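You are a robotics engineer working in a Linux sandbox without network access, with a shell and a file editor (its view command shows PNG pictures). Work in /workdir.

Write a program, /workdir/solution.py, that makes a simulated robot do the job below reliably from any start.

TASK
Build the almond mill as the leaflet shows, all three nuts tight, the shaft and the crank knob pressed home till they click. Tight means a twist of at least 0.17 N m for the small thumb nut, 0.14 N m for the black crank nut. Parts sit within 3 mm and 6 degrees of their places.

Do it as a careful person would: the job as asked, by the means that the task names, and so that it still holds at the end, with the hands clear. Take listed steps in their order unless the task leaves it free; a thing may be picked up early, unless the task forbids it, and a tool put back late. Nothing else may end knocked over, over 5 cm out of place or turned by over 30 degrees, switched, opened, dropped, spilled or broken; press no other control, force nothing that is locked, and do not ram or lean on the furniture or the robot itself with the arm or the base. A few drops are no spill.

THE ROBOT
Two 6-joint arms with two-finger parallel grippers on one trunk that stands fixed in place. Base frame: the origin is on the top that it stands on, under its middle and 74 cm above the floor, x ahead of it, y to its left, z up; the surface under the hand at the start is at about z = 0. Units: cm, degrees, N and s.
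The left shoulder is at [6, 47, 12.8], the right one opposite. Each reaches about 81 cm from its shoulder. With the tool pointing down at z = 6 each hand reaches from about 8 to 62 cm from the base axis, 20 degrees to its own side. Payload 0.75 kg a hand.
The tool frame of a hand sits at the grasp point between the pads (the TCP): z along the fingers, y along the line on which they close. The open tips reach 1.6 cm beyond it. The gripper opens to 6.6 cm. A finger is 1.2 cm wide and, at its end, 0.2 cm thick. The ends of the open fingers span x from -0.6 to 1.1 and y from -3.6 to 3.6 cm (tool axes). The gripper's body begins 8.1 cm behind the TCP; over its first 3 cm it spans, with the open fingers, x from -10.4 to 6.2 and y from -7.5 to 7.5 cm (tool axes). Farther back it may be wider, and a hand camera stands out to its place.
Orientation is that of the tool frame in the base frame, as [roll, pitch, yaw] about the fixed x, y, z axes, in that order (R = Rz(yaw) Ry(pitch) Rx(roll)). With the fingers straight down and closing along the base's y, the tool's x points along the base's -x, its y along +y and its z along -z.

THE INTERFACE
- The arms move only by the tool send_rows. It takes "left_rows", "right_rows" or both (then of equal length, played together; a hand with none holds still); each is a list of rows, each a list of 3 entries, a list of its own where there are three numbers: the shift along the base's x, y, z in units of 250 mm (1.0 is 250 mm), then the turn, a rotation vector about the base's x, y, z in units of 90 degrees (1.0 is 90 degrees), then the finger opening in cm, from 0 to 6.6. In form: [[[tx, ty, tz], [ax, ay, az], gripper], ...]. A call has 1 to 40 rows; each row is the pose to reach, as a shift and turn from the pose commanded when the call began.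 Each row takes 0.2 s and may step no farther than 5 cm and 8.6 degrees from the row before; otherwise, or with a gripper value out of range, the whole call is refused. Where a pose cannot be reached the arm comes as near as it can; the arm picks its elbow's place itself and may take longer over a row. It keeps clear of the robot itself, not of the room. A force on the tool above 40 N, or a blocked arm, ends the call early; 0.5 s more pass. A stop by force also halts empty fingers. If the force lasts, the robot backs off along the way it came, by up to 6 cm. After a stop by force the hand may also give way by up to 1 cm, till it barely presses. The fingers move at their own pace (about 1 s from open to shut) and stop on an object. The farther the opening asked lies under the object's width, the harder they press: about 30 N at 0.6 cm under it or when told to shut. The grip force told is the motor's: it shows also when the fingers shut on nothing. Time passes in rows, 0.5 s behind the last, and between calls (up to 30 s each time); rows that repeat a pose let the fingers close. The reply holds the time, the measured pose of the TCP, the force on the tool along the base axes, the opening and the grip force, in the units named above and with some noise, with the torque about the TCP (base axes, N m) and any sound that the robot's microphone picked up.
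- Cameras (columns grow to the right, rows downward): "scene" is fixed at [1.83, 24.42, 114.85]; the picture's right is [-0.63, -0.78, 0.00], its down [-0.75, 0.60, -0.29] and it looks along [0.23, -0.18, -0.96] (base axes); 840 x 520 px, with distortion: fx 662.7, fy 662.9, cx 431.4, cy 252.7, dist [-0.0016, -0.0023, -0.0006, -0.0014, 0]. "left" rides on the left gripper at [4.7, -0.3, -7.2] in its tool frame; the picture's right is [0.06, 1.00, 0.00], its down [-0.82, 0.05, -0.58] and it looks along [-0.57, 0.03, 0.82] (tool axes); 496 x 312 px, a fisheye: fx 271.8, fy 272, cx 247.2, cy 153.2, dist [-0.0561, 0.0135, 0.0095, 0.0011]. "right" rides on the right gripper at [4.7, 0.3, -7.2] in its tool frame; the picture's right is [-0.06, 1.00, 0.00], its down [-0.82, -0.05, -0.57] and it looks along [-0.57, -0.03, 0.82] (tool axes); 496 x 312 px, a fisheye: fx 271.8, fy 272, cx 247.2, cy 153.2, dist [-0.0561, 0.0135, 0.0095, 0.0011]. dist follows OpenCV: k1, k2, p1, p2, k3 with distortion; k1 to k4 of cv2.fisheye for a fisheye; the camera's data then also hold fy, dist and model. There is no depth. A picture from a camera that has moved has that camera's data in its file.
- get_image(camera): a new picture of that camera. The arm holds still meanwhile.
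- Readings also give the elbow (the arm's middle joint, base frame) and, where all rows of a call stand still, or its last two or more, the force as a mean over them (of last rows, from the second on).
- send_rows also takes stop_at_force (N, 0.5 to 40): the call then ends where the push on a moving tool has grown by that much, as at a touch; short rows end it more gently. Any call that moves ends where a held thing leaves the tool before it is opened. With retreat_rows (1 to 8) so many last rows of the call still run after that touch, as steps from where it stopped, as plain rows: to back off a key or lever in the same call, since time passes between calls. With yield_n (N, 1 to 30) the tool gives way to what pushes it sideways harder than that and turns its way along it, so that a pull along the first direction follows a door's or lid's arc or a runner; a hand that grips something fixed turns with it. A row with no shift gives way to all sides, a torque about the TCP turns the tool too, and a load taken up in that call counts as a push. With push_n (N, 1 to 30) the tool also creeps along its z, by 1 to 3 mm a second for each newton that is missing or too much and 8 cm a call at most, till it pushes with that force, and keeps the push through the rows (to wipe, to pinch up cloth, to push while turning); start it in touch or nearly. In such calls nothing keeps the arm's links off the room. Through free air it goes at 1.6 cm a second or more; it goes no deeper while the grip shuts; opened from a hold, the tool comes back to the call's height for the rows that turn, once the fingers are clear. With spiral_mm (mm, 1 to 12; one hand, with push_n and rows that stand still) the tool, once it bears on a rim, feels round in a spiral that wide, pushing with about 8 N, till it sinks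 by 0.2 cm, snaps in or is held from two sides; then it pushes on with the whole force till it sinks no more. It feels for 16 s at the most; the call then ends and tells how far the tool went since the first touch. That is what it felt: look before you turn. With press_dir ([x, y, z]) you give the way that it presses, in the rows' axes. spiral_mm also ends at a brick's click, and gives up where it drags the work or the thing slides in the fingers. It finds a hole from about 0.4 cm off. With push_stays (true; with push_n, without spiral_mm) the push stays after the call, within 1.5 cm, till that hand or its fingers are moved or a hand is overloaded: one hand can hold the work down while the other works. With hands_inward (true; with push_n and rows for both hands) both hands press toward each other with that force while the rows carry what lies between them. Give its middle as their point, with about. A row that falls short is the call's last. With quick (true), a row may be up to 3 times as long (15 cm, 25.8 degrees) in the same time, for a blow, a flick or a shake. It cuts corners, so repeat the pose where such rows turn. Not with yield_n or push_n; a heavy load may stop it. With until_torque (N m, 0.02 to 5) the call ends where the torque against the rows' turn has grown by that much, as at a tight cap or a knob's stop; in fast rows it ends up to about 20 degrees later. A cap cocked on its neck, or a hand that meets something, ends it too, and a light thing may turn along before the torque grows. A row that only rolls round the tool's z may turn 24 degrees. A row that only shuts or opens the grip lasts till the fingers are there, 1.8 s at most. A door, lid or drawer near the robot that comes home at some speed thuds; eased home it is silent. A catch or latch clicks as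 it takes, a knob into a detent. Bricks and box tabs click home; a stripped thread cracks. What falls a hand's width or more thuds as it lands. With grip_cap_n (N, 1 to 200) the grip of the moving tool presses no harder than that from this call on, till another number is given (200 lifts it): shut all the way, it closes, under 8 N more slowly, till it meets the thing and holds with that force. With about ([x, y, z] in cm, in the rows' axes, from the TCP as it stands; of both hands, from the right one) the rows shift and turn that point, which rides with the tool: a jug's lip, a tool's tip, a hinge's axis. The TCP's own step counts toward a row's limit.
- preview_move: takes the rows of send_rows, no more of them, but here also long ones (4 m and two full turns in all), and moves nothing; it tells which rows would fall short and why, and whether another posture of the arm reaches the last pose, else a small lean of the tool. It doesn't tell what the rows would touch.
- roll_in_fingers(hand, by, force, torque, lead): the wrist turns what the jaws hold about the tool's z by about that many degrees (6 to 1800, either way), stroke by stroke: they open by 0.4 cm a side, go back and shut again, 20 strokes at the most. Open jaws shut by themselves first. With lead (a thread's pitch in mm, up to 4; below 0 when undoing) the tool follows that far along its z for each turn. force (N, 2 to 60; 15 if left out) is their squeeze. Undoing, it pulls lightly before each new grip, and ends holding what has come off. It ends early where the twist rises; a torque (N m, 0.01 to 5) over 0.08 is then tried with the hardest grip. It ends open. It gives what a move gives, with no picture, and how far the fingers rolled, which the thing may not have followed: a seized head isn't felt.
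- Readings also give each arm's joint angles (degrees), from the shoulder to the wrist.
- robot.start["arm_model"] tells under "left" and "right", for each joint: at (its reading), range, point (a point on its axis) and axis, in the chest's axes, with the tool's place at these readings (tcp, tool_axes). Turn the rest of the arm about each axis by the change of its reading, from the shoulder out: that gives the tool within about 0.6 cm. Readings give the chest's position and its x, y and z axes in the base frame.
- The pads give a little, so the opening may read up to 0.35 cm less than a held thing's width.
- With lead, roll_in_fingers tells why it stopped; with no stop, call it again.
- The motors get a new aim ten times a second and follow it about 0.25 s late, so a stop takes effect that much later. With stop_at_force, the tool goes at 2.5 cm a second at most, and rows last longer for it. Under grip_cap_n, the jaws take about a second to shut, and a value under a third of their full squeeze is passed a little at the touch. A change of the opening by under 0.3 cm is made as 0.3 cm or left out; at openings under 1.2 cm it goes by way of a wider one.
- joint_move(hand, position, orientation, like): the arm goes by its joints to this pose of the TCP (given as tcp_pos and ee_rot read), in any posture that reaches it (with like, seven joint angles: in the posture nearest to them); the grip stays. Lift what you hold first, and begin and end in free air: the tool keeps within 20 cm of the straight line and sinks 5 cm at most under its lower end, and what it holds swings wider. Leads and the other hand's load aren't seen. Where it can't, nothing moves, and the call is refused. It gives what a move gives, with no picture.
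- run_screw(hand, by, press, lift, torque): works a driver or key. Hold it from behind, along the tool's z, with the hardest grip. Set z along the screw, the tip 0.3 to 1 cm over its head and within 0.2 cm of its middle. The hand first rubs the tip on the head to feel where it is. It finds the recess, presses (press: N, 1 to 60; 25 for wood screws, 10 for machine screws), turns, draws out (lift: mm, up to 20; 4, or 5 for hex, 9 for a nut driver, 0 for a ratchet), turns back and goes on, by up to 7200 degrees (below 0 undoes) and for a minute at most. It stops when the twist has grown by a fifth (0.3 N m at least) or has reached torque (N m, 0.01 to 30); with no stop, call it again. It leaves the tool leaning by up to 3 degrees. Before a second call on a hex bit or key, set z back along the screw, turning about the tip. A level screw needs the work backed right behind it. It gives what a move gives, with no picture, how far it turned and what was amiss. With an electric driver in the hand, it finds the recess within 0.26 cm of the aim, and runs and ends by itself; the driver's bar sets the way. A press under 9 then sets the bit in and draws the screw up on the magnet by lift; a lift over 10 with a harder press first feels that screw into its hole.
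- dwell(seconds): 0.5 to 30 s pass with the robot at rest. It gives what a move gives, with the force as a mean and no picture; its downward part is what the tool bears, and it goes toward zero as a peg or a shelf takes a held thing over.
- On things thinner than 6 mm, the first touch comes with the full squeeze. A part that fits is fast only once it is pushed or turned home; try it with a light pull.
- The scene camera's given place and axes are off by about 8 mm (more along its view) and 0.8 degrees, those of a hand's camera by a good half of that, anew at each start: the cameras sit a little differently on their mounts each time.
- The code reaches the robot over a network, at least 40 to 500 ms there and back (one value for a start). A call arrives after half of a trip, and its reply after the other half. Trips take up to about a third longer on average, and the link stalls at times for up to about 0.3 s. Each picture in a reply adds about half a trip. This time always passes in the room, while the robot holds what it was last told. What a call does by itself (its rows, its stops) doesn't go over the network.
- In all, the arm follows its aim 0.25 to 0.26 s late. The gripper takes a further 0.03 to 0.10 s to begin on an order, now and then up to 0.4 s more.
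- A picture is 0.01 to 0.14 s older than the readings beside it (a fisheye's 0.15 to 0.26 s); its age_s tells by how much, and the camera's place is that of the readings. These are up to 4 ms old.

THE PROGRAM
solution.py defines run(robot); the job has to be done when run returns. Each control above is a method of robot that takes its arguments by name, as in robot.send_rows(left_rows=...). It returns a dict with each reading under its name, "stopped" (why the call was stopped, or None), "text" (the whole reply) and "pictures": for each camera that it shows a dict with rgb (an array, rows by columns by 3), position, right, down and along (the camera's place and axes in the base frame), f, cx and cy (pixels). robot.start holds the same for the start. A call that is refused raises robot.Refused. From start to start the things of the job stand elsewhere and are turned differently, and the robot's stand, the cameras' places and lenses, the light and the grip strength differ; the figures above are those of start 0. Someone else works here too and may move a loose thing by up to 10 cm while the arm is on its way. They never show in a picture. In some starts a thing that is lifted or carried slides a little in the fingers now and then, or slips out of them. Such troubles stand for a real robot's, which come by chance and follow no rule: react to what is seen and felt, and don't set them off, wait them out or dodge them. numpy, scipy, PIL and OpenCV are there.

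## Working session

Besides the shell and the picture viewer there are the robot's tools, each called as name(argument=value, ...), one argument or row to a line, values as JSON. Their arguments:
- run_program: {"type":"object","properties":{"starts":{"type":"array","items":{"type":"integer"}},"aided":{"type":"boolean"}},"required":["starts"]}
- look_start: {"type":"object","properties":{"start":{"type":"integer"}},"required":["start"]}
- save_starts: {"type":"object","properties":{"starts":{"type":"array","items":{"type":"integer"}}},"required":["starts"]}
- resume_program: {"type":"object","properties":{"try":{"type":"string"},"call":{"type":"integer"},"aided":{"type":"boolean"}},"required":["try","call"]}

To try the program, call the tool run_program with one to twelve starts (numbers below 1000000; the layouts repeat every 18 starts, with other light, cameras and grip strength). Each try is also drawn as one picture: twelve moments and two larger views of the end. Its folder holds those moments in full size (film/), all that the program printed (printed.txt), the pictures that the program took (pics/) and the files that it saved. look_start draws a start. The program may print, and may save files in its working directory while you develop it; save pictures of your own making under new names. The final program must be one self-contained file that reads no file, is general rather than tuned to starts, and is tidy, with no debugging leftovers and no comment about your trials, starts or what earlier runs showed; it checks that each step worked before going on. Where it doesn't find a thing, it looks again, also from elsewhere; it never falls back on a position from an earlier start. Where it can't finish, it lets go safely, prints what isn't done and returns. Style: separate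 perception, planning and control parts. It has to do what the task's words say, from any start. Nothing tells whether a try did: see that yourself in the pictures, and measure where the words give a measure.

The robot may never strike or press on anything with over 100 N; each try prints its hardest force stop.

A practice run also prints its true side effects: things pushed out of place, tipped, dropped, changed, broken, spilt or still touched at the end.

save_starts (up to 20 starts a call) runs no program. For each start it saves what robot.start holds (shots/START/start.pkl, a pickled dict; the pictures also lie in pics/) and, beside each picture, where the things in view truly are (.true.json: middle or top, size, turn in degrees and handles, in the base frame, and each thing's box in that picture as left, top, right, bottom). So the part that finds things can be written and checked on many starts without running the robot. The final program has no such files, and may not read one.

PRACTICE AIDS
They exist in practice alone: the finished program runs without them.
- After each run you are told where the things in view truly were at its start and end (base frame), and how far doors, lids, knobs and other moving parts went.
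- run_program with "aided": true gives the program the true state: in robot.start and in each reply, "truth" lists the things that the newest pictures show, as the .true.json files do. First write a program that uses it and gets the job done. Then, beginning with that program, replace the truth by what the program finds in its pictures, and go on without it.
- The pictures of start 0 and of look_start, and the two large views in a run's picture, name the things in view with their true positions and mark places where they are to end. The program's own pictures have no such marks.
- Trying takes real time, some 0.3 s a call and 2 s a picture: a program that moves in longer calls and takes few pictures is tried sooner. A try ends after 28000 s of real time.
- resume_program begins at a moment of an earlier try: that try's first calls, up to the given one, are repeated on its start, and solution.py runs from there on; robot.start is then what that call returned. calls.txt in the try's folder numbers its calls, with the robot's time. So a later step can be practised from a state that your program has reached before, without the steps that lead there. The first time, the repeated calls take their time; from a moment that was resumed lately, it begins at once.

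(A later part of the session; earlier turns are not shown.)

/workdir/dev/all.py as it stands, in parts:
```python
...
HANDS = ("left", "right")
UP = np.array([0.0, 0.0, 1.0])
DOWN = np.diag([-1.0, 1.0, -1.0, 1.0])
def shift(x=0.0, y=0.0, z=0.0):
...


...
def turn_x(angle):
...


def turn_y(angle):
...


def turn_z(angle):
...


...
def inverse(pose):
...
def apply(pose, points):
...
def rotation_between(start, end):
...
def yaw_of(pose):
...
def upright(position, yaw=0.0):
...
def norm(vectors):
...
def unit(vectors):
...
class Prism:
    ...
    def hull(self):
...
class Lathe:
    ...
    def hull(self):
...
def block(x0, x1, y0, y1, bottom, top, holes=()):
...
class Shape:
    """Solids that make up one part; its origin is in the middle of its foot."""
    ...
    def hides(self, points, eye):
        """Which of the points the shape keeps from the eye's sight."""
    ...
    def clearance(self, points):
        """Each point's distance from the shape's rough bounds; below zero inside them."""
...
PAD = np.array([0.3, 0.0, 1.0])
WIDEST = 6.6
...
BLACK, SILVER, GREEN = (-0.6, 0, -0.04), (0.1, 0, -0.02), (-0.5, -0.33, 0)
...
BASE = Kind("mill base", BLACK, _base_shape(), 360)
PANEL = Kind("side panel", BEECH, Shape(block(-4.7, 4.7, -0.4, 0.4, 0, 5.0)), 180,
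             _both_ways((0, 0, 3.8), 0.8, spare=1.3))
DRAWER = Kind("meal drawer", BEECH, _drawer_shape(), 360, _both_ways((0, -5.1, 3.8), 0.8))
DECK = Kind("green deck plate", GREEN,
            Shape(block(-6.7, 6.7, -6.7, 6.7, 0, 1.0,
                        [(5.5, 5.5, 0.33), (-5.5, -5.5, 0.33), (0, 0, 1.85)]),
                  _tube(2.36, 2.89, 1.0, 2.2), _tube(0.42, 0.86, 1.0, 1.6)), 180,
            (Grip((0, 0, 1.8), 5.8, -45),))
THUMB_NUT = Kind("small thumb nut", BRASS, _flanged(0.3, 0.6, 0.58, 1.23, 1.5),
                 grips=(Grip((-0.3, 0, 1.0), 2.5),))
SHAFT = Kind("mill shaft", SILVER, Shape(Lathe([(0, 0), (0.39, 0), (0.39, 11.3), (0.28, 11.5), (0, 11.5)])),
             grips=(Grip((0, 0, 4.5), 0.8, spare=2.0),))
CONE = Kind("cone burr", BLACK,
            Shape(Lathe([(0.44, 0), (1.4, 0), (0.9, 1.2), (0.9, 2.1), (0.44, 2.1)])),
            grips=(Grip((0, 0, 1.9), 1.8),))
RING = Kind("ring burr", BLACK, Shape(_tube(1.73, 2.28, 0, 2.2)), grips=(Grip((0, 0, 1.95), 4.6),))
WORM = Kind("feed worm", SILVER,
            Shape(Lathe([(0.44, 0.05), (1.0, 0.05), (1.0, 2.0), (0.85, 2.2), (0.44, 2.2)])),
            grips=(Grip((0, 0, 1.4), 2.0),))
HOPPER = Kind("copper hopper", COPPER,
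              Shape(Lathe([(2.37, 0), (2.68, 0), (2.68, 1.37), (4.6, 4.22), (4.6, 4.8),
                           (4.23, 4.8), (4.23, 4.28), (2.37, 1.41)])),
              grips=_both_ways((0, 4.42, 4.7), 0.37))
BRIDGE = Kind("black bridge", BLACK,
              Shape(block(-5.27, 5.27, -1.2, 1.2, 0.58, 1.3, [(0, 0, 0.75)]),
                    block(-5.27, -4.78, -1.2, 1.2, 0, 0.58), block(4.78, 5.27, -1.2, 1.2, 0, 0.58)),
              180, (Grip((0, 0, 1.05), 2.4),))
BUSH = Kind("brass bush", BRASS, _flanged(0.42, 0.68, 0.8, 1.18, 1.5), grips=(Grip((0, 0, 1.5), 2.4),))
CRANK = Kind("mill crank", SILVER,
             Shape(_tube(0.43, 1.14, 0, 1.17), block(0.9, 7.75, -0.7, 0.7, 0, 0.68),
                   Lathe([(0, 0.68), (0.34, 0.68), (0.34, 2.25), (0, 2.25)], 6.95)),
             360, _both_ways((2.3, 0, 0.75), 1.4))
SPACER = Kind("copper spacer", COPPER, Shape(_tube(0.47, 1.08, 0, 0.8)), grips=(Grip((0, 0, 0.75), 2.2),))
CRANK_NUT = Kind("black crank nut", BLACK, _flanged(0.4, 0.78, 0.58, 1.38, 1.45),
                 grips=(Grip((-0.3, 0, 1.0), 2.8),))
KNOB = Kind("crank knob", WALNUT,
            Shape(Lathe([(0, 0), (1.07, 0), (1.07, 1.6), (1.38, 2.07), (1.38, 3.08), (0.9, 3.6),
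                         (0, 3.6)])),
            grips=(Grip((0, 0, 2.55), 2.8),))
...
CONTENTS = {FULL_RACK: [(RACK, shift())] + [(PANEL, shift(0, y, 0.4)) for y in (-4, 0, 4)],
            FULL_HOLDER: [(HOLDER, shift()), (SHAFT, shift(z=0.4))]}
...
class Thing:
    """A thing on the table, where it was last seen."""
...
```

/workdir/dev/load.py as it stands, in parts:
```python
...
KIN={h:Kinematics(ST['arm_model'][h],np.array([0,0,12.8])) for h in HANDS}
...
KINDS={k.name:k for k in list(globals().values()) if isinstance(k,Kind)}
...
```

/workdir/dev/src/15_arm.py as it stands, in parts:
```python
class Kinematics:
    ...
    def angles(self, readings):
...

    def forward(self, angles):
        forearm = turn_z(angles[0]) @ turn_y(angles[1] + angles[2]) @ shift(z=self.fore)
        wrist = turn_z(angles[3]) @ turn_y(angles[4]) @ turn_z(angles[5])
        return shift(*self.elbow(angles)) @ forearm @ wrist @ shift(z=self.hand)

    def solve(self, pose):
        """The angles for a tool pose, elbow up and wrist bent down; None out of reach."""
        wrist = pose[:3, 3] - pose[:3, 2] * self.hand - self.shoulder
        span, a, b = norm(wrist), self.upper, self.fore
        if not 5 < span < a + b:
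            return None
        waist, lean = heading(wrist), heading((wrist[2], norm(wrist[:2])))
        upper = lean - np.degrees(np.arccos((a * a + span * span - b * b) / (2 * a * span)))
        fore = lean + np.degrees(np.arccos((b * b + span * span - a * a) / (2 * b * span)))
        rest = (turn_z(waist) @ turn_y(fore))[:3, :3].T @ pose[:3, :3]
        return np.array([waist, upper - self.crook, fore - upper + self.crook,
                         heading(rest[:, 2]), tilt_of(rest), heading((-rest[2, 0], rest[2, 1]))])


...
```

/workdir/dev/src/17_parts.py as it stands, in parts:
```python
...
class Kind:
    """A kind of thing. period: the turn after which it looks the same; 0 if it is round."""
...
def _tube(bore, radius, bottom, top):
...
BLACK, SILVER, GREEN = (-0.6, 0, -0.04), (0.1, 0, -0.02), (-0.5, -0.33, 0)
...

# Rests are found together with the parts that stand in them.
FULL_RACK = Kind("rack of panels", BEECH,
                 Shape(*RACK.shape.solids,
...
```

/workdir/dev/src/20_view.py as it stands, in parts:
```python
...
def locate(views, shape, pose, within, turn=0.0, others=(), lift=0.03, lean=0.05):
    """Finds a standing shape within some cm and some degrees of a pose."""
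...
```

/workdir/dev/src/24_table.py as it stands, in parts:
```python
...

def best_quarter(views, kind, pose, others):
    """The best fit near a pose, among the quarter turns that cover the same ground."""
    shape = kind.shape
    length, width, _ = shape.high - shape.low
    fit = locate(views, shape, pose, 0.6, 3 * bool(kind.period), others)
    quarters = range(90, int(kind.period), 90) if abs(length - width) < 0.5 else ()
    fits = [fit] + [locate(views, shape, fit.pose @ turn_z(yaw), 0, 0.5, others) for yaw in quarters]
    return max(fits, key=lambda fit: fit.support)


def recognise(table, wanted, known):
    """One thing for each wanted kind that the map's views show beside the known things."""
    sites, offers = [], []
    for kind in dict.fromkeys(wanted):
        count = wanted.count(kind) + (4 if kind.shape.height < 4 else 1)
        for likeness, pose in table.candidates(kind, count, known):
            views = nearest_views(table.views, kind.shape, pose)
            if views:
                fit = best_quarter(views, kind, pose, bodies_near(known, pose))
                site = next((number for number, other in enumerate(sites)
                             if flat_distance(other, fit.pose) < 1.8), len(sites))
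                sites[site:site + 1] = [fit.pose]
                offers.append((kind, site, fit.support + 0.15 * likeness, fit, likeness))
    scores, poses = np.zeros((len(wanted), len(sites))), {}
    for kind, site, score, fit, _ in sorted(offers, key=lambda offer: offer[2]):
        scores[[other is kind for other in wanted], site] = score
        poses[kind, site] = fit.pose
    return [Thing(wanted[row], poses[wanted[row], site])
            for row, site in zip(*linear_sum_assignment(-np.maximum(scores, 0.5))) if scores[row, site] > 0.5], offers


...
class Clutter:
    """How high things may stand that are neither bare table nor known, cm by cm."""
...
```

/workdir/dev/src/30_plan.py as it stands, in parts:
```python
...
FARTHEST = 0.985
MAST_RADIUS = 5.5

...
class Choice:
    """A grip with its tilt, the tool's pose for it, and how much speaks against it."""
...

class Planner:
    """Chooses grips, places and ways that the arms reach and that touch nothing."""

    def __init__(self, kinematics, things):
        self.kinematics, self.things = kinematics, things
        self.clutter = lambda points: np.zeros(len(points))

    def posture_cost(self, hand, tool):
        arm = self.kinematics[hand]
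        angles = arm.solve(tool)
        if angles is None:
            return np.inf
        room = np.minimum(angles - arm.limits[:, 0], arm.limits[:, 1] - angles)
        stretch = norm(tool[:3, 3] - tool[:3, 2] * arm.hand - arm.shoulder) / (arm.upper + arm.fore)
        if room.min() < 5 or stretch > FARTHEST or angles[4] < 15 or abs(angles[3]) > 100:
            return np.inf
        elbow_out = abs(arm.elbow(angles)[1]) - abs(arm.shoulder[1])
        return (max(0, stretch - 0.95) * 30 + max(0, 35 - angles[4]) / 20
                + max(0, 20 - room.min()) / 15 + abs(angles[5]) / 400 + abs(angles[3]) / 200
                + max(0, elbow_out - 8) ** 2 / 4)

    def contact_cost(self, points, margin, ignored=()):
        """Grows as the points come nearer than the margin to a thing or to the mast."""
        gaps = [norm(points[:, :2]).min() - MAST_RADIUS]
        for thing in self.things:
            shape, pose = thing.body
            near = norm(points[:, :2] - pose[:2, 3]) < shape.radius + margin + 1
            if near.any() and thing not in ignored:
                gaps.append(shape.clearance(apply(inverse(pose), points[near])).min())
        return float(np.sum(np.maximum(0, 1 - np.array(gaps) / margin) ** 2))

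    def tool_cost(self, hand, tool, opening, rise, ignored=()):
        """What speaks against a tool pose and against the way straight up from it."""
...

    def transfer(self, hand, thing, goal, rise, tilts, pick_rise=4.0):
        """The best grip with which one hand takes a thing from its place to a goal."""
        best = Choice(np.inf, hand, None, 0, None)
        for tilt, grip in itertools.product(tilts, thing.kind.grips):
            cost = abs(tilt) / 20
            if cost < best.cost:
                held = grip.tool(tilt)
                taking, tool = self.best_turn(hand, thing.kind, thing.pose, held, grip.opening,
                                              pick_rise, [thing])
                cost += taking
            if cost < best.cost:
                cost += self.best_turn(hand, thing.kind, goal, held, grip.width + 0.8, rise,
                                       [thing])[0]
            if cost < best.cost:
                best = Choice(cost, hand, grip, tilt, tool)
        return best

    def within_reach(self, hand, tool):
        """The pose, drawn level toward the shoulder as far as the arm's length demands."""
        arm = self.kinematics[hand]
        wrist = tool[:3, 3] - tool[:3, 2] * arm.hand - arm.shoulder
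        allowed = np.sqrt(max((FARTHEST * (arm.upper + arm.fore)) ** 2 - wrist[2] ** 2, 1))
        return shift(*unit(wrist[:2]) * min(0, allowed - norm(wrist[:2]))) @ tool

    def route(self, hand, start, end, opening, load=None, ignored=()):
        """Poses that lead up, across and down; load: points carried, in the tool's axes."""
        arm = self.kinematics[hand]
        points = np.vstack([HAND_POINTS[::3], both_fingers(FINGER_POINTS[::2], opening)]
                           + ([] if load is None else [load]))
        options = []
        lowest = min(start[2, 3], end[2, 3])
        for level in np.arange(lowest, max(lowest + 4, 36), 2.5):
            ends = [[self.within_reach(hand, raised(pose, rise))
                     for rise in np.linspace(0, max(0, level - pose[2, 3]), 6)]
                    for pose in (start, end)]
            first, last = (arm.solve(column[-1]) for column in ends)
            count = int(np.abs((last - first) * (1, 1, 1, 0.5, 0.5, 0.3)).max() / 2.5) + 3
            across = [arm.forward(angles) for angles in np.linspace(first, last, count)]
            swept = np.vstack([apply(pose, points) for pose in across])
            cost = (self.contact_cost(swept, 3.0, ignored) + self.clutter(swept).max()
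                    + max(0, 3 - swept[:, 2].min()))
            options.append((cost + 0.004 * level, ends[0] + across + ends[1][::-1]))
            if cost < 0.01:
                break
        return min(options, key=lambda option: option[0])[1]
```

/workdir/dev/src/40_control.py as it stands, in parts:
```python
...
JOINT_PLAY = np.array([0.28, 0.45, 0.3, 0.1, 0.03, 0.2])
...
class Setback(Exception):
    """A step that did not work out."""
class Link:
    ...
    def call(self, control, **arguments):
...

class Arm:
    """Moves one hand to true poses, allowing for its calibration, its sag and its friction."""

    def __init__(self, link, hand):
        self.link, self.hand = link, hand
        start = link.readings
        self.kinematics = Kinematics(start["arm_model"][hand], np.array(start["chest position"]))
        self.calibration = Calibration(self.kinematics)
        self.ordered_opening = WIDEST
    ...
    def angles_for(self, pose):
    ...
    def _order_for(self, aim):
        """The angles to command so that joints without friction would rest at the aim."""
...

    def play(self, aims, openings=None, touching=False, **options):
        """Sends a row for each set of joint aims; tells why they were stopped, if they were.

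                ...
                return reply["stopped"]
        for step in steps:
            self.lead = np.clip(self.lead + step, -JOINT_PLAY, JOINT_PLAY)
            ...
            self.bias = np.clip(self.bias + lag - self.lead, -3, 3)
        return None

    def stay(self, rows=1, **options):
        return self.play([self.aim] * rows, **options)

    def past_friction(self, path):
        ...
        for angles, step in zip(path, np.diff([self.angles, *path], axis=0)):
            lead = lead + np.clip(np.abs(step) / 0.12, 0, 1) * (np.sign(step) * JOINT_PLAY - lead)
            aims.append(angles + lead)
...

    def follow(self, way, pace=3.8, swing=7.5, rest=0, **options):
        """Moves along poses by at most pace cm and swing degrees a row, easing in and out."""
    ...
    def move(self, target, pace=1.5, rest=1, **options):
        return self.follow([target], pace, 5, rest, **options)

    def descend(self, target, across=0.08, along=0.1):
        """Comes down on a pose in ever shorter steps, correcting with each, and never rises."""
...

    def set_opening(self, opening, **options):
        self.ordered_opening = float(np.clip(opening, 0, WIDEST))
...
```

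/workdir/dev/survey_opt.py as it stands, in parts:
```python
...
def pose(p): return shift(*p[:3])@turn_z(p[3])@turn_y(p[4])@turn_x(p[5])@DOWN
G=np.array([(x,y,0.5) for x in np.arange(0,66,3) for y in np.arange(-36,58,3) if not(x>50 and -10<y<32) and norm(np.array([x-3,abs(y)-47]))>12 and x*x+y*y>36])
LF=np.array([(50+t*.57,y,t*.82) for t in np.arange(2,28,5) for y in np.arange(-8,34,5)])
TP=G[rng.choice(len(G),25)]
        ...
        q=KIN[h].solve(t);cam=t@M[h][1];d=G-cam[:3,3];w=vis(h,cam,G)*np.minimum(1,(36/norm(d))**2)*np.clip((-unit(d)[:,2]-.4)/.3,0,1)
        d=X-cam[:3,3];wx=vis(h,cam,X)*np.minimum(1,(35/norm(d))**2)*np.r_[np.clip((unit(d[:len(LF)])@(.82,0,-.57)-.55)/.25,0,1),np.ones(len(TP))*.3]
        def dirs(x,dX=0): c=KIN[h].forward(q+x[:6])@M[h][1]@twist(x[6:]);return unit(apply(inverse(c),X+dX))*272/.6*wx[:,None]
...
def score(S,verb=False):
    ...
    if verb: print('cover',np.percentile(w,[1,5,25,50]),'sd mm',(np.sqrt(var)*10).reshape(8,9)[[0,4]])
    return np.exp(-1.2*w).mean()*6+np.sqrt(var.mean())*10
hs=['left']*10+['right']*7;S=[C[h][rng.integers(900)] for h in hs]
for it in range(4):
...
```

View /workdir/v/a.png

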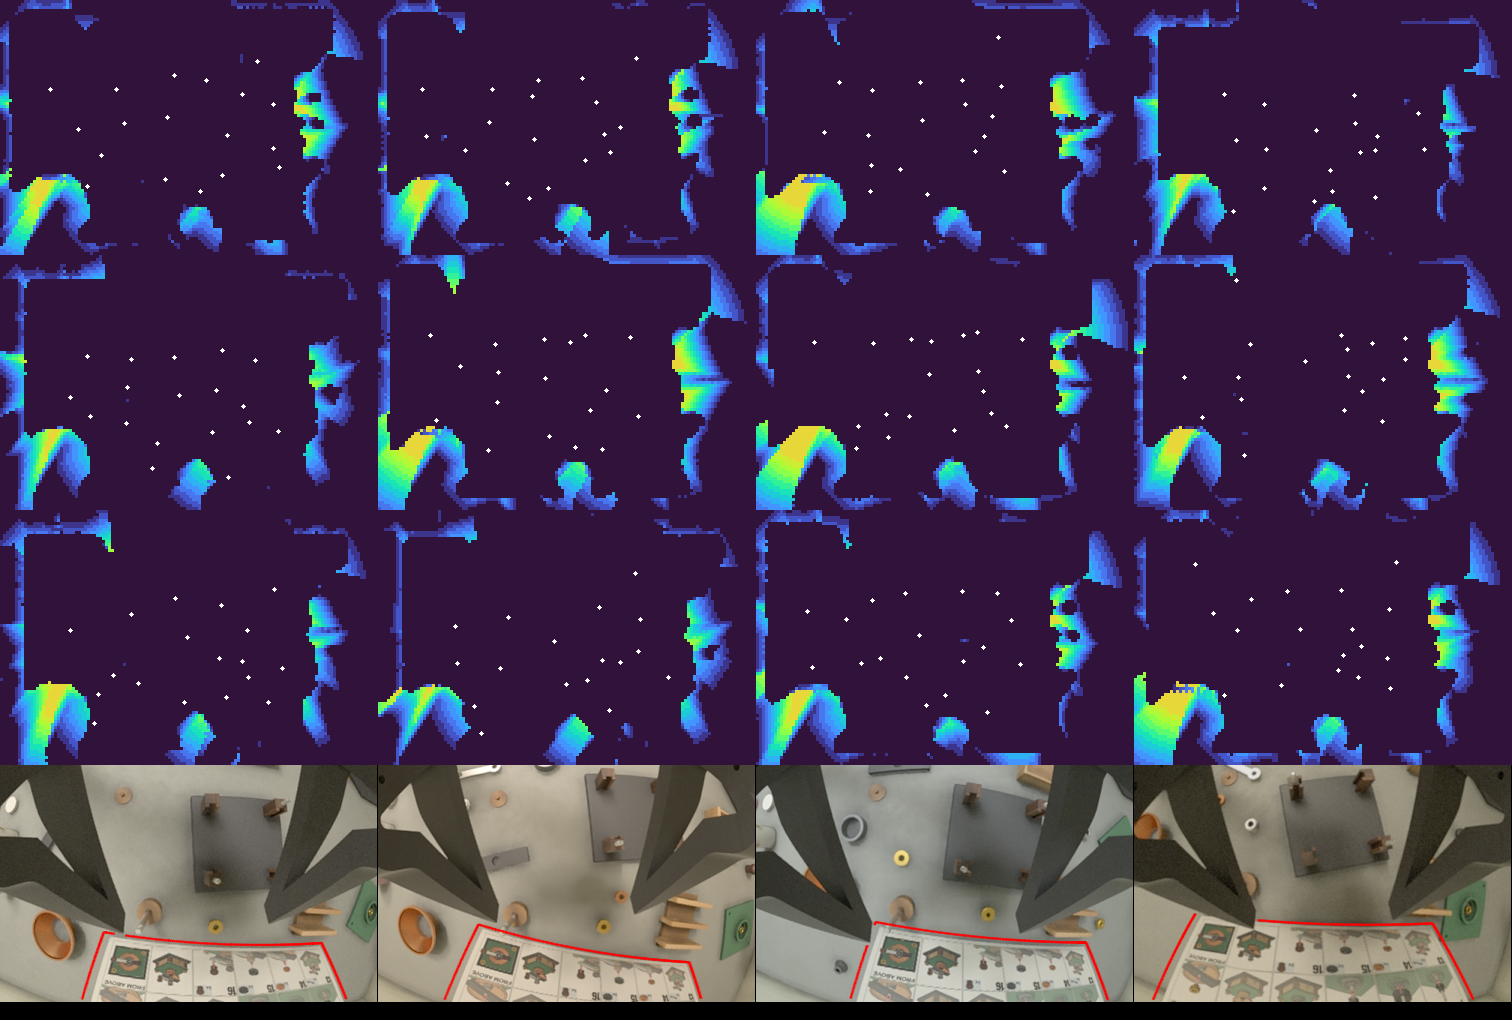

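```bash
cd /workdir/dev; python3 - <<'E'
s=open('src/24_table.py').read()
a=s.index("def best_quarter");b=s.index("def recognise")
s=s[:a]+'''def best_quarter(views, kind, pose, others):
    """The best fit near a pose, among the quarter turns that cover about the same ground."""
    shape = kind.shape
    length, width, _ = shape.high - shape.low
    poses = [pose @ shift(*shape.middle) @ turn_z(yaw) @ shift(*-shape.middle)
             for yaw in range(0, kind.period or 1, 90 if abs(length - width) < 0.5 else 180)]
    return max((locate(views, shape, pose, 0.6, 3 * bool(kind.period), others) for pose in poses),
               key=lambda fit: fit.support)


'''+s[b:]
open('src/24_table.py','w').write(s)

s=open('src/15_arm.py').read()
s=s.replace('''    def forward(self, angles):''','''    def overhang(self, angles):
        """How far the upper arm stands out sideways beyond its shoulder."""
        waist, lean = np.radians(angles[:2])
        return (np.sign(self.shoulder[1]) * self.upper * np.sin(lean) * np.sin(waist)
                + 4.6 * abs(np.cos(waist)) + 1.5 * abs(np.sin(waist)))

    def wrist(self, pose):
        """The way from the shoulder to the wrist for a tool pose."""
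        return pose[:3, 3] - pose[:3, 2] * self.hand - self.shoulder

    def forward(self, angles):''').replace("wrist = pose[:3, 3] - pose[:3, 2] * self.hand - self.shoulder\n        span","wrist = self.wrist(pose)\n        span")
open('src/15_arm.py','w').write(s)

s=open('src/17_parts.py').read()
s=s.replace('''
# Rests are found''','''MAST = Kind("robot's mast", BLACK, Shape(_tube(0, 5.0, 0, 7), _tube(0, 3.5, 7, 60)))
STAND = Kind("arm's stand", BLACK, Shape(_tube(0, 10.3, 0, 2), _tube(0, 6.5, 2, 18)))

# Rests are found''')
open('src/17_parts.py','w').write(s)

s=open('src/30_plan.py').read()
s=s.replace("MAST_RADIUS = 5.5","OVERHANG = 11.5")
a=s.index("        stretch = norm(");b=s.index("    def contact_cost")
s=s[:a]+'''        stretch = norm(arm.wrist(tool)) / (arm.upper + arm.fore)
        if (room.min() < 5 or stretch > FARTHEST or angles[4] < 15 or abs(angles[3]) > 100
                or arm.overhang(angles) > OVERHANG):
            return np.inf
        return (max(0, stretch - 0.95) * 30 + max(0, 35 - angles[4]) / 20
                + max(0, 20 - room.min()) / 15 + abs(angles[5]) / 400 + abs(angles[3]) / 200
                + max(0, arm.overhang(angles) - OVERHANG + 2) / 2)

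'''+s[b:]
s=s.replace('''to a thing or to the mast."""
        gaps = [norm(points[:, :2]).min() - MAST_RADIUS]''','''to a thing."""
        gaps = []''')
a=s.index("    def within_reach");b=s.index("    def route")
s=s[:a]+'''    def within_reach(self, hand, tool):
        """The pose, moved level to or from the shoulder as far as the arm needs it."""
        arm = self.kinematics[hand]
        wrist = arm.wrist(tool)
        allowed = np.sqrt(max((FARTHEST * (arm.upper + arm.fore)) ** 2 - wrist[2] ** 2, 1))
        tool = shift(*unit(wrist[:2]) * min(0, allowed - norm(wrist[:2]))) @ tool
        while (angles := arm.solve(tool))[1] < 0 and arm.overhang(angles) > OVERHANG:
            tool = shift(*unit(wrist[:2]) / 2) @ tool
        return tool

'''+s[b:]
s=s.replace("across = [arm.forward(angles) for angles in np.linspace(first, last, count)]","across = [self.within_reach(hand, arm.forward(angles))\n                      for angles in np.linspace(first, last, count)]")
open('src/30_plan.py','w').write(s)

s=open('survey_opt.py').read()
s=s.replace("np.arange(0,66,3) for y in np.arange(-36,58,3)","np.arange(-1,66,3) for y in np.arange(-38,58,3)").replace("x>50 and -10<y<32","x>50 and -12<y<32")
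s=s.replace("        d=X-cam[:3,3];wx","        w=w*~BOARD.hides(apply(inverse(BP),G),apply(inverse(BP),cam[:3,3]))\n        d=X-cam[:3,3];wx")
s=s.replace("TP=G[","BOARD=Shape(block(-34,13,0,31,-.2,.2));BP=shift(50)@turn_z(-90)@turn_x(55)\nTP=G[").replace("np.ones(len(TP))*.3","np.ones(len(TP))*.5").replace("['right']*7","['right']*8").replace("np.exp(-1.2*w).mean()*6","np.exp(-1.0*w).mean()*10").replace("900","1300")
open('survey_opt.py','w').write(s)
E
(python3 survey_opt.py 1 > s1.txt &  python3 survey_opt.py 2 > s2.txt; wait); cat s1.txt s2.txt
```

```text
cover [1.48 2.01 2.88 3.46] sd mm [[0.3  0.24 0.91 0.24 0.22 0.   0.33 0.29 0.47]
 [0.17 0.16 0.53 0.17 0.17 0.   0.23 0.2  0.29]]
0.7550337599650302
left (33, 20, 30, 70, 20, 0) [ -35.    1.   77.  -19.   96. -108.]
left (16, 23, 29, 50, 40, 20) [-40. -11. 101. -40. 110. -90.]
left (15, 14, 21, 10, 10, -10) [-68.  -9. 104. -12.  77. -77.]
left (23, 7, 26, 0, 40, -10) [-51.  23.  61. -40. 110. -64.]
left (42, 37, 25, 30, 20, -20) [ -1.   4.  85. -28.  96. -37.]
left (26, 40, 28, 10, 20, -20) [  2. -20. 105. -24. 110. -17.]
left (38, 4, 23, -50, -10, 10) [-58.  34.  41.  11.  97.  -6.]
left (32, 41, 26, -110, 30, -10) [-32. -10. 101.  27. 105.  79.]
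left (39, 36, 29, -180, 40, -30) [-44. -11. 103.  48.  85. 122.]
left (34, 11, 30, 170, 30, 0) [-62.   6.  73.  24.  81. 128.]
right (37, -11, 30, 170, 20, -10) [  55.   12.   63.  -13.   87. -118.]
right (38, -22, 25, -180, 40, 20) [  58.    3.   92.  -44.   84. -110.]
right (22, -23, 25, 90, 30, -10) [ 70.   0.  91. -21. 112. -27.]
right (23, 3, 20, 40, -20, 0) [ 76.  23.  66. -12.  75.  37.]
right (19, -26, 22, 0, 40, 10) [ 34.  -8. 110.  31. 105.  39.]
right (36, -23, 29, -30, 20, 20) [25. -1. 83. 27. 91. 60.]
right (44, -19, 27, -50, 10, 20) [31. 10. 72. 13. 80. 83.]
right (19, -12, 22, -90, 20, -30) [ 52.   3.  95.  35.  88. 133.]
cover [1.42 1.89 2.84 3.46] sd mm [[0.27 0.25 0.81 0.26 0.21 0.   0.34 0.31 0.46]
 [0.16 0.17 0.5  0.15 0.21 0.   0.23 0.2  0.28]]
0.7549316550015897
left (42, 35, 26, 150, 30, 20) [  -3.   -9.  101.  -33.   73. -142.]
left (18, -1, 25, 100, 40, 30) [ -61.    9.   87.  -47.   65. -136.]
left (32, 28, 28, 40, 10, 10) [-32.   2.  79.  -7. 112. -73.]
left (18, 17, 30, -10, 20, -10) [-55.  -3.  83. -22. 106. -52.]
left (23, 13, 24, -10, 40, -30) [-41.   8.  91. -46.  97. -42.]
left (36, 4, 22, -20, -20, 0) [-60.  23.  62.  13.  80. -40.]
left (37, 40, 26, 30, 10, -20) [  1. -10.  98. -22.  91. -31.]
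left (37, 40, 23, -90, 40, 30) [-41. -14. 118.  49.  80.  50.]
left (31, 43, 25, -110, 20, -20) [-23.  -8.  99.  19. 110.  87.]
left (21, 14, 22, 150, 20, -10) [-77.  -4. 100.  22.  79. 128.]
right (38, -18, 30, -160, 40, 30) [  62.    6.   82.  -48.   87. -126.]
right (30, 0, 25, 130, 10, -20) [ 70.  27.  51. -18.  90. -64.]
right (31, -19, 28, 120, 30, -20) [ 66.  -0.  88. -36.  92. -61.]
right (31, -24, 23, 90, 20, 0) [ 50.   6.  85. -13. 105. -42.]
right (28, -17, 26, 90, 40, -30) [ 74.  14.  79. -43. 111. -35.]
right (19, -20, 22, 0, 40, 0) [ 46.   4.  96.  29. 108.  48.]
right (32, -22, 30, -20, 30, 20) [ 25.   0.  83.  36. 100.  56.]
right (44, -18, 22, -50, 20, 30) [28.  6. 92. 28. 58. 74.]
```

```bash
cd /workdir/dev; cat > src/18_leaflet.py <<'E'
@dataclass(frozen=True, eq=False)
class Step:
    """One step of the leaflet: a part, the part that guides it, and its seat in that one's axes.

    entry: the height above the seat at which the close fit begins.
    rise: the height above the seat at which the part is clear of the mill.
    """

    kind: Kind
    guide: Kind
    seat: np.ndarray
    entry: float
    rise: float
    clicks: bool = False
    torque: float = 0.0


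def _on_shaft(kind, height, torque=0.0):
    entry = SHAFT.shape.height - height
    return Step(kind, SHAFT, shift(z=height), entry, entry, torque=torque)


LEAFLET = [
    Step(PANEL, BASE, upright((0, 5.3, 1.6)), 5.0, 5.0),
    Step(PANEL, BASE, upright((5.3, 0, 1.6), 90), 5.0, 5.0),
    Step(PANEL, BASE, upright((-5.3, 0, 1.6), 90), 5.0, 5.0),
    Step(DRAWER, BASE, shift(0, -0.75, 1.6), 5.0, 5.0),
    Step(DECK, BASE, shift(z=6.6), 2.4, 2.4),
    Step(THUMB_NUT, DECK, shift(5.5, 5.5, 1.0), 1.4, 1.4, torque=0.17),
    Step(THUMB_NUT, DECK, shift(-5.5, -5.5, 1.0), 1.4, 1.4, torque=0.17),
    Step(SHAFT, DECK, shift(z=0.35), 1.25, 2.0, clicks=True),
    _on_shaft(CONE, 1.25),
    Step(RING, DECK, shift(z=1.0), 1.2, 10.9),
    _on_shaft(WORM, 3.35),
    Step(HOPPER, DECK, shift(z=2.2), 1.0, 9.7),
    Step(BRIDGE, SHAFT, shift(z=6.05), 4.9, 5.5),
    _on_shaft(BUSH, 6.55),
    _on_shaft(CRANK, 8.05),
    _on_shaft(SPACER, 9.25),
    _on_shaft(CRANK_NUT, 10.05, torque=0.14),
    Step(KNOB, CRANK, shift(6.95, 0, 0.7), 1.55, 1.55, clicks=True),
]


E
cat >> src/30_plan.py <<'E'
E
python3 - <<'E'
s=open('src/30_plan.py').read()
s=s.replace('''    def within_reach(''','''    def free_spots(self, thing):
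        """Places near a thing where it can be set down for the fitting hand, the best first."""
        spots = np.array([(x, y, 0.0) for x in range(14, 46, 2) for y in range(-8, 46, 2)])
        shape, room = thing.kind.shape, np.full(len(spots), 7.0)
        radius = norm(shape.hull[:, :2] - shape.middle[:2]).max()
        for other in self.things:
            if other is not thing:
                local = apply(inverse(other.pose), spots + UP / 2)
                room = np.minimum(room, other.kind.shape.clearance(local) - radius)
        reach = norm(spots[:, :2] - self.kinematics[FITTER].shoulder[:2])
        costs = (norm(spots - thing.pose[:3, 3]) / 10 + np.maximum(0, reach - 50) / 2
                 + (7 - room) ** 2 / 8)
        usable = (room > 1) & (reach > 30) & (reach < 57) & (self.clutter(spots) < 0.1)
        while usable.any():
            spot = spots[np.where(usable, costs, np.inf).argmin()]
            usable &= norm(spots - spot) > 4
            yield upright(spot, yaw_of(thing.pose)) @ shift(*-shape.middle[:2])

    def staging(self, thing):
        """A choice and a free place that bring a thing to where the fitting hand can take it."""
        options = []
        for rank, spot in enumerate(itertools.islice(self.free_spots(thing), 8)):
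            for hand in HANDS:
                choice = self.transfer(hand, thing, spot, 3.0, TILTS)
                options.append((choice.cost + 0.2 * rank, choice, spot))
            if min(option[0] for option in options) < 1 + 0.4 * rank:
                break
        return min(options, key=lambda option: option[0], default=(0, NO_CHOICE, None))[1:]

    def vantage(self, hands, point, distance, liking=None):
        """A hand and a tool pose from which its camera has a point between the open fingers."""
        best = (np.inf, None, None)
        for tilt, hand, yaw in itertools.product((10, -10, 30, -25), hands, range(0, 360, 20)):
            tool = shift(*point) @ turn_z(yaw) @ turn_y(tilt) @ DOWN @ shift(0.4 * distance - 3, 0, -distance)
            cost = abs(tilt - 10) / 40 + (liking(tool) if liking else 0)
            if cost < best[0]:
                best = min(best, (cost + self.tool_cost(hand, tool, WIDEST, 0), hand, tool),
                           key=lambda option: option[0])
        return best[1:]

    def within_reach(''')
s=s.replace('''OVERHANG = 11.5
''','''OVERHANG = 11.5
FITTER = "left"
TILTS = (0, 12, -12, 24, -24, 35, -35, 45, -45)
''').replace('''class Planner:''','''NO_CHOICE = Choice(np.inf, None, None, 0, None)


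class Planner:''').replace("best = Choice(np.inf, hand, None, 0, None)","best = NO_CHOICE")
open('src/30_plan.py','w').write(s)

s=open('src/40_control.py').read()
a=s.index("    def descend(");b=s.index("    def set_opening")
s=s[:a]+'''    def offset(self, held, goal):
        """Where a held thing is in its goal's axes: x, y, height and turn."""
        return _offset(self.tool, held, goal)

    def inch(self, held, goal, sink, gain=0.0):
        """Sinks along the goal's axis, while the wrist steers the held thing toward that axis.

        The waist is left at rest, since its friction spoils small moves.
        """
        forward, angles = self.kinematics.forward, self.angles
        lower = self.angles_for(shift(*-sink * goal[:3, 2]) @ self.tool)
        lower[0] = angles[0]
        miss, *nudged = (_offset(forward(lower + nudge), held, goal)[[0, 1, 3]]
                         for nudge in np.vstack([np.zeros(6), 0.01 * np.eye(6)[3:]]))
        step = lower - angles
        step[3:] -= gain * np.linalg.solve((np.array(nudged) - miss).T / 0.01, miss)
        lead = _lead_after(self.lead, step) * (0, 1, 1, 1, 1, 1)
        orders = [self.order + lead - self.lead + share * step for share in (0.5, 1, 1)]
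        self.lead = lead
        return self._send(orders)

    def strain(self, angles, force):
        """Aims for the joints with which the pads push down by a force at these angles."""
        forward = self.kinematics.forward
        sinking = [apply(forward(angles), PAD)[2] - apply(forward(angles + nudge), PAD)[2]
                   for nudge in 0.01 * np.eye(6)]
        torques = force * np.array(sinking) / 100 / np.radians(0.01)
        return (angles + np.degrees(torques / JOINT_STIFFNESS)
                + np.clip(torques / 0.3, -1, 1) * JOINT_PLAY)

    def roll(self, twist_angle, pace=22.0, **options):
        """Turns the last joint alone to an angle."""
        aim = self.aim
        count = int(np.ceil(abs(twist_angle - aim[5]) / pace + 1e-6))
        return self.play([np.r_[aim[:5], angle] for angle in
                          np.linspace(aim[5], twist_angle, count + 1)[1:]], touching=True, **options)

'''+s[b:]
a=s.index("    def play(");b=s.index("        for step in steps:")
s=s[:a]+'''    def _send(self, orders, **options):
        """Sends a row for each set of joint orders; tells why they were stopped, if they were."""
        forward = self.kinematics.forward
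        for first in range(0, len(orders), 40):
            origin, batch = forward(self.order), orders[first:first + 40]
            rows = [[((pose[:3, 3] - origin[:3, 3]) / 25).tolist(),
                     (rotation_between(origin, pose) / 90).tolist(), self.ordered_opening]
                    for pose in map(forward, batch)]
            reply = self.link.call("send_rows", **{f"{self.hand}_rows": rows}, **options)
            self.order = batch[-1]
            if reply["stopped"]:
                self.lead = np.zeros(6)
                self.order, self.anchored = self._order_for(self.angles), False
                raise Setback(f"the {self.hand} arm was stopped: {reply['stopped']}")

    def play(self, aims, touching=False, **options):
        """Moves the joints' aims. In free air, what they fall short by is made up for next time."""
        before, steps = self.angles, np.diff([self.aim, *aims], axis=0)
        self._send([self._order_for(aim) for aim in aims], **options)
'''+s[b:]
s=s.replace("-3, 3)\n        return None\n","-3, 3)\n").replace("return self.play(","self.play(").replace("return self.follow(","self.follow(").replace("return self._send(","self._send(")
s=s.replace('''; tells why they were stopped, if they were."""''','''."""''')
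s=s.replace("lead = lead + np.clip(np.abs(step) / 0.12, 0, 1) * (np.sign(step) * JOINT_PLAY - lead)","lead = _lead_after(lead, step)")
s=s.replace('''class Arm:''','''def _lead_after(lead, step):
    """By how much the joints' aims have to lead them for a step."""
    return lead + np.clip(np.abs(step) / 0.12, 0, 1) * (np.sign(step) * JOINT_PLAY - lead)


def _offset(tool, held, goal):
    local = inverse(goal) @ tool @ held
    return np.r_[local[:3, 3], yaw_of(local)]


class Arm:''')
open('src/40_control.py','w').write(s)
s=open('src/24_table.py').read()
s=s.replace("0.15 * likeness, fit, likeness))","0.15 * likeness, fit))").replace("score, fit, _ in sorted","score, fit in sorted").replace("> 0.5], offers","> 0.5]")
open('src/24_table.py','w').write(s)
E
cat > plantest.py <<'E'
from load import *
from multiprocessing import Pool
def world(run):
    K=[]
    for n,p in pickle.load(open(f'/workdir/runs/{run}/things.pkl','rb')): K+=[Thing(k,p@r) for k,r in CONTENTS.get(KINDS[n],[(KINDS[n],np.eye(4))])]
    H,lo,hi,P=pickle.load(open(f'/workdir/runs/{run}/clutter.pkl','rb'))
    K+=[Thing(Kind('leaflet',SILVER,Shape(block(lo[0],hi[0],lo[1],hi[1],-.2,.2))),P),Thing(MAST,shift()),Thing(STAND,shift(6,47)),Thing(STAND,shift(6,-47))]
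    pl=Planner(KIN,K);c=Clutter.__new__(Clutter);H[:30]=0;c.heights=H;pl.clutter=c;return K,pl
def one(s):
    K,pl=world(f'023_start{s}');o=[];t0=time.time();fit={BASE:[t for t in K if t.kind is BASE][0]}
    for st in LEAFLET:
        c=[t for t in K if t.kind is st.kind and not t.fitted]
        if not c: continue
        goal=fit[st.guide].pose@st.seat;tilts=TILTS if st.kind is SHAFT else (0,)
        ch,t=min([(pl.transfer('left',t,goal,st.rise+3,tilts),t) for t in c],key=lambda x:x[0].cost);x=f'{st.kind.name.split()[-1][:4]}:{ch.cost:.1f}'+(f'/{ch.tilt}' if ch.tilt else '')
        if ch.cost>1.5 and st.kind not in(SHAFT,PANEL):
            sg,spot=pl.staging(t);t.pose=spot if spot is not None else t.pose;ch=pl.transfer('left',t,goal,st.rise+3,tilts);x+=f'>{str(sg.hand)[0]}{sg.tilt}:{sg.cost:.1f}({t.pose[0,3]:.0f},{t.pose[1,3]:.0f}){ch.cost:.1f}'
        if ch.cost>.6 or '>' in x: o.append(x)
        t.pose=goal;t.fitted=True;fit[t.kind]=t
    return f'{s} {time.time()-t0:.0f}s '+' '.join(o)
if __name__=='__main__':
  with Pool(2) as p:
    for o in p.imap(one,range(18,30)): print(o)
E
python3 plantest.py
```

```text
18 3s nut:1.4 nut:inf>l-24:1.8(14,18)0.8 shaf:2.2/35 burr:inf>r0:0.6(20,8)1.0 burr:4.9>r0:0.1(16,8)4.4 worm:inf>r0:0.0(20,6)0.0 hopp:inf>r0:0.1(16,10)0.1 brid:inf>r-12:1.4(18,10)4.4 bush:inf>l12:0.9(20,8)0.8 spac:inf>r0:0.0(16,-2)0.5 knob:inf>l0:0.0(36,40)inf
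19 2s nut:0.8 nut:0.8 shaf:2.0/24 burr:1.0 burr:4.4>l0:0.0(16,-2)4.4 worm:inf>r0:0.0(16,-2)0.0 hopp:inf>r0:0.1(16,-2)0.0 brid:inf>r0:0.2(16,-2)4.3 bush:0.8 cran:inf>r0:0.2(15,1)0.1
20 2s nut:1.2 nut:0.9 shaf:2.2/24 burr:inf>r24:1.4(18,4)1.0 burr:inf>r0:0.0(14,-2)4.4 hopp:inf>r0:0.0(14,0)0.1 brid:5.4>r0:0.1(16,-2)4.3 bush:inf>r0:0.0(20,0)0.8 cran:inf>r0:0.1(18,1)0.2 knob:inf>l-12:0.6(14,18)inf
21 4s pane:0.8 nut:0.9 nut:inf>l-24:1.2(14,18)0.8 shaf:2.3/35 burr:1.7>l0:0.0(16,6)1.7 burr:5.2>l0:0.1(14,-2)5.1 worm:inf>r0:0.0(16,-2)0.5 hopp:inf>r0:0.0(16,-2)0.2 brid:inf>r0:0.1(14,-4)4.7 bush:inf>r0:0.0(14,-2)1.3 cran:inf>r0:2.3(17,1)0.3 spac:inf>r0:0.1(16,-2)0.8 knob:1.1
22 7s nut:1.1 nut:0.8 shaf:2.0/35 burr:1.0 burr:4.4>l0:0.0(26,24)4.4 hopp:inf>r45:3.1(24,22)0.1 brid:inf>r-12:0.9(14,-6)4.4 bush:inf>r0:0.3(14,-2)0.8 cran:9.5>r-24:1.8(11,-8)0.4 spac:inf>r0:0.0(14,-2)0.5 knob:inf>l-12:0.6(26,24)inf
23 4s nut:1.2 nut:inf>l-12:0.6(14,18)0.8 shaf:2.1/35 burr:1.0 burr:4.4>l0:0.0(20,-4)4.4 hopp:inf>r24:1.2(14,16)0.1 brid:4.8>l0:0.6(14,16)4.5 bush:inf>r24:1.5(18,12)0.8 spac:inf>r0:0.0(16,-2)0.5 knob:inf>l0:0.0(38,38)inf
24 5s draw:6.1>l-35:3.6(30,28)0.2 nut:inf>l-12:0.6(30,28)inf nut:inf>l-24:1.2(30,28)0.8 shaf:2.2/35 burr:1.3 burr:4.7>l0:0.0(18,12)4.7 hopp:inf>r0:0.0(16,-2)0.2 brid:inf>r0:0.1(16,-2)4.5 bush:inf>r0:0.0(16,-2)1.0 cran:inf>r0:0.4(13,-1)1.1 spac:inf>r12:0.7(20,0)0.5 knob:inf>l0:0.0(20,20)inf
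25 3s pane:1.3 pane:0.8 draw:inf>l-12:1.0(14,18)0.4 nut:inf>l0:0.0(34,36)inf nut:0.9 shaf:3.1/24 burr:inf>r0:0.0(22,6)inf burr:inf>l0:0.0(20,0)inf worm:inf>r0:0.0(22,0)1.6 hopp:inf>r0:0.0(18,0)0.6 brid:inf>r0:0.3(18,0)5.8 bush:inf>r0:0.0(22,0)2.4 cran:inf>r-12:0.7(21,2)inf spac:inf>r0:0.0(22,0)1.8 nut:inf>l12:2.2(44,38)1.3 knob:inf>l0:0.0(28,26)inf
26 6s pane:0.7 pane:1.4 nut:inf>l0:0.1(24,22)inf nut:inf>l-24:1.2(14,18)0.8 shaf:3.8/-45 burr:inf>l0:0.2(26,20)inf burr:inf>r0:0.0(16,-2)inf worm:3.2>r0:0.0(16,-2)1.7 hopp:inf>r24:1.4(14,16)0.7 brid:inf>r0:0.2(14,-6)6.0 bush:inf>r0:0.0(16,-2)2.5 cran:inf>r0:0.0(14,-9)inf spac:inf>r0:0.0(16,-2)1.9 nut:1.5>r0:0.1(14,4)1.3 knob:inf>l-24:1.3(20,20)inf
27 5s nut:1.4 nut:inf>l-24:1.2(14,18)0.8 shaf:2.3/35 burr:inf>r12:1.0(14,12)1.0 burr:4.4>l0:0.0(14,12)4.4 hopp:inf>r0:0.2(14,12)0.1 brid:inf>r12:0.8(14,12)4.4 bush:inf>r-12:0.6(14,-4)0.8 cran:inf>r0:0.6(11,-6)0.5 spac:inf>l12:0.6(14,12)0.5 knob:inf>l-24:1.4(14,18)inf
28 3s draw:0.7 nut:0.8 nut:0.8 shaf:1.9/24 burr:1.0 burr:4.4>l0:0.0(32,26)4.4 worm:inf>r0:0.0(16,-2)0.0 hopp:inf>r0:0.0(16,-4)0.0 brid:inf>r0:0.1(16,-4)4.4 bush:0.8 spac:inf>r0:0.0(14,-2)0.5 knob:1.5>l0:0.0(38,38)1.5
29 2s nut:1.2 nut:0.8 shaf:2.2/35 burr:inf>r0:0.0(14,2)1.0 burr:inf>r12:0.6(18,8)4.4 hopp:inf>r0:0.0(16,8)0.1 brid:inf>r12:0.7(14,10)4.4 bush:0.8 cran:inf>r0:0.4(13,-0)0.2 spac:inf>r0:0.0(16,-2)0.5 nut:inf>l-24:1.3(14,18)0.0 knob:inf>l0:0.0(30,26)inf
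```

```bash
cd /workdir/dev; python3 - <<'E'
s=open('src/30_plan.py').read()
s=s.replace("TILTS = (0, 12, -12, 24, -24, 35, -35, 45, -45)","TILTS = (0, 7, -7, 15, -15, 25, -25, 35, -35, 45, -45)")
a=s.index("    def free_spots(");b=s.index("    def vantage(")
s=s[:a]+'''    def free_spots(self, thing, hand):
        """Places where a hand can set a thing down for the fitting hand, the best first."""
        spots = np.array([(x, y, 0.0) for x in range(14, 46, 2) for y in range(-8, 46, 2)])
        shape, room = thing.kind.shape, np.full(len(spots), 5.0)
        radius = norm(shape.hull[:, :2] - shape.middle[:2]).max()
        for other in self.things:
            if other is not thing:
                clearance = other.kind.shape.clearance(apply(inverse(other.pose), spots + UP / 2))
                room = np.minimum(room, clearance - radius - min(other.kind.shape.height, 10) / 4)
        reaches = np.array([norm(spots[:, :2] - self.kinematics[name].shoulder[:2])
                            for name in (hand, FITTER)])
        costs = (norm(spots - thing.pose[:3, 3]) / 15 + (5 - room) ** 2 / 5
                 + np.maximum(0, np.abs(reaches - 43) - 11).sum(0))
        usable = (room > 0) & (self.clutter(spots) < 0.1)
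        while usable.any():
            spot = spots[np.where(usable, costs, np.inf).argmin()]
            usable &= norm(spots - spot) > 4
            yield upright(spot, yaw_of(thing.pose)) @ shift(*-shape.middle[:2])

    def staging(self, thing):
        """A choice and a free place that bring a thing to where the fitting hand can take it."""
        options = [(self.transfer(hand, thing, spot, 3.0), spot, 0.3 * rank) for hand in HANDS
                   for rank, spot in zip(range(4), self.free_spots(thing, hand))]
        return min(options, key=lambda option: option[0].cost + option[2],
                   default=(NO_CHOICE, None))[:2]

    def delivery(self, thing, goal, rise):
        """How to take a thing toward its goal: a choice, and a place if it has to stop between."""
        direct = self.transfer(FITTER, thing, goal, rise)
        if direct.cost > 0.8 and thing.pose[2, 3] < 0.3:
            first, spot = self.staging(thing)
            if np.isfinite(first.cost):
                second = self.transfer(FITTER, Thing(thing.kind, spot), goal, rise)
                if first.cost + second.cost + 0.5 < direct.cost:
                    return first, spot
        return direct, None

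'''+s[b:]
s=s.replace("def transfer(self, hand, thing, goal, rise, tilts, pick_rise=4.0):","def transfer(self, hand, thing, goal, rise):").replace("itertools.product(tilts, thing","itertools.product(TILTS, thing").replace("pick_rise, [thing]","4.0, [thing]")
open('src/30_plan.py','w').write(s)
s=open('plantest.py').read()
a=s.index("        goal=fit");b=s.index("        if ch.cost>.6")
s=s[:a]+'''        goal=fit[st.guide].pose@st.seat
        (ch,spot),t=min([(pl.delivery(t,goal,st.rise+2.5),t) for t in c],key=lambda x:x[0][0].cost);x=f'{st.kind.name.split()[-1][:4]}:'
        if spot is not None:
            t.pose=spot;x+=f'{ch.hand[0]}{ch.tilt or ""}'+(f'!{ch.cost:.1f}' if ch.cost>1.2 else '')+'>';ch,spot=pl.delivery(t,goal,st.rise+2.5)
        x+=f'{ch.cost:.1f}'+(f'/{ch.tilt}' if ch.tilt else '')+('AGAIN' if spot is not None else '')
'''+s[b:].replace("ch.cost>.6 or '>' in x","ch.cost>1.2 or ch.tilt or '!' in x")
open('plantest.py','w').write(s)
E
python3 plantest.py
```

```text
18 17s nut:1.3 nut:2.3/-25 shaf:2.2/35 burr:r>0.9/15 burr:3.6/25 brid:r-7>4.4 bush:1.5/7 knob:0.9/15
19 9s shaf:1.8/25 burr:0.9/-7 burr:3.6/25 brid:r>4.3
20 15s nut:0.9/7 shaf:2.1/25 burr:r25!1.6>0.9/15 burr:r>3.6/25 brid:4.8/7 knob:1.1/-15
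21 17s nut:2.1/-25 burr:0.9/15 burr:3.9/25 brid:r>4.6 cran:r!2.3>0.3 knob:0.9/-7
22 15s nut:0.7/7 shaf:2.0/35 burr:3.8/15 brid:r-7>4.4 cran:r-25!1.8>0.3 knob:1.2/-15
23 17s nut:1.3/15 burr:3.6/25 brid:4.8 bush:2.5/25 knob:0.6/7
24 17s draw:3.8/-35 nut:1.8/-15 nut:2.0/-25 shaf:2.2/25 burr:1.1/15 burr:3.8/15 brid:r>4.4 cran:r>0.7/7 knob:0.9/15
25 23s pane:0.9/-7 pane:0.7/7 draw:1.2/-15 nut:1.9/15 shaf:3.0/25 burr:r>0.9/15 burr:3.6/25 worm:0.8/15 brid:r>5.1/-7 bush:r>1.6/7 cran:r-7>1.2/15 spac:r>0.9/7 nut:2.1/15 knob:1.5/15
26 30s pane:1.1/-7 nut:1.9/-15 nut:2.1/-25 shaf:3.8/-45 burr:1.0/15 burr:3.6/25 worm:r>0.4/7 brid:r>5.1/7 bush:r>1.4/7 cran:r>2.1/-7 spac:r>0.8/7 nut:0.4/7 knob:1.7/-25
27 23s nut:1.3/7 nut:1.7/-15 shaf:2.3/35 burr:r7>0.9/15 burr:3.6/25 brid:r>4.3 knob:1.7/-25
28 13s nut:0.7/7 shaf:1.8/25 burr:0.9/15 burr:3.7/15 brid:r>4.4 spac:0.9/7 knob:0.4/7
29 14s nut:0.7/7 shaf:2.2/25 burr:r>0.9/15 burr:r7>3.7/15 brid:r>4.4 nut:1.6/-25 knob:0.9/7
```

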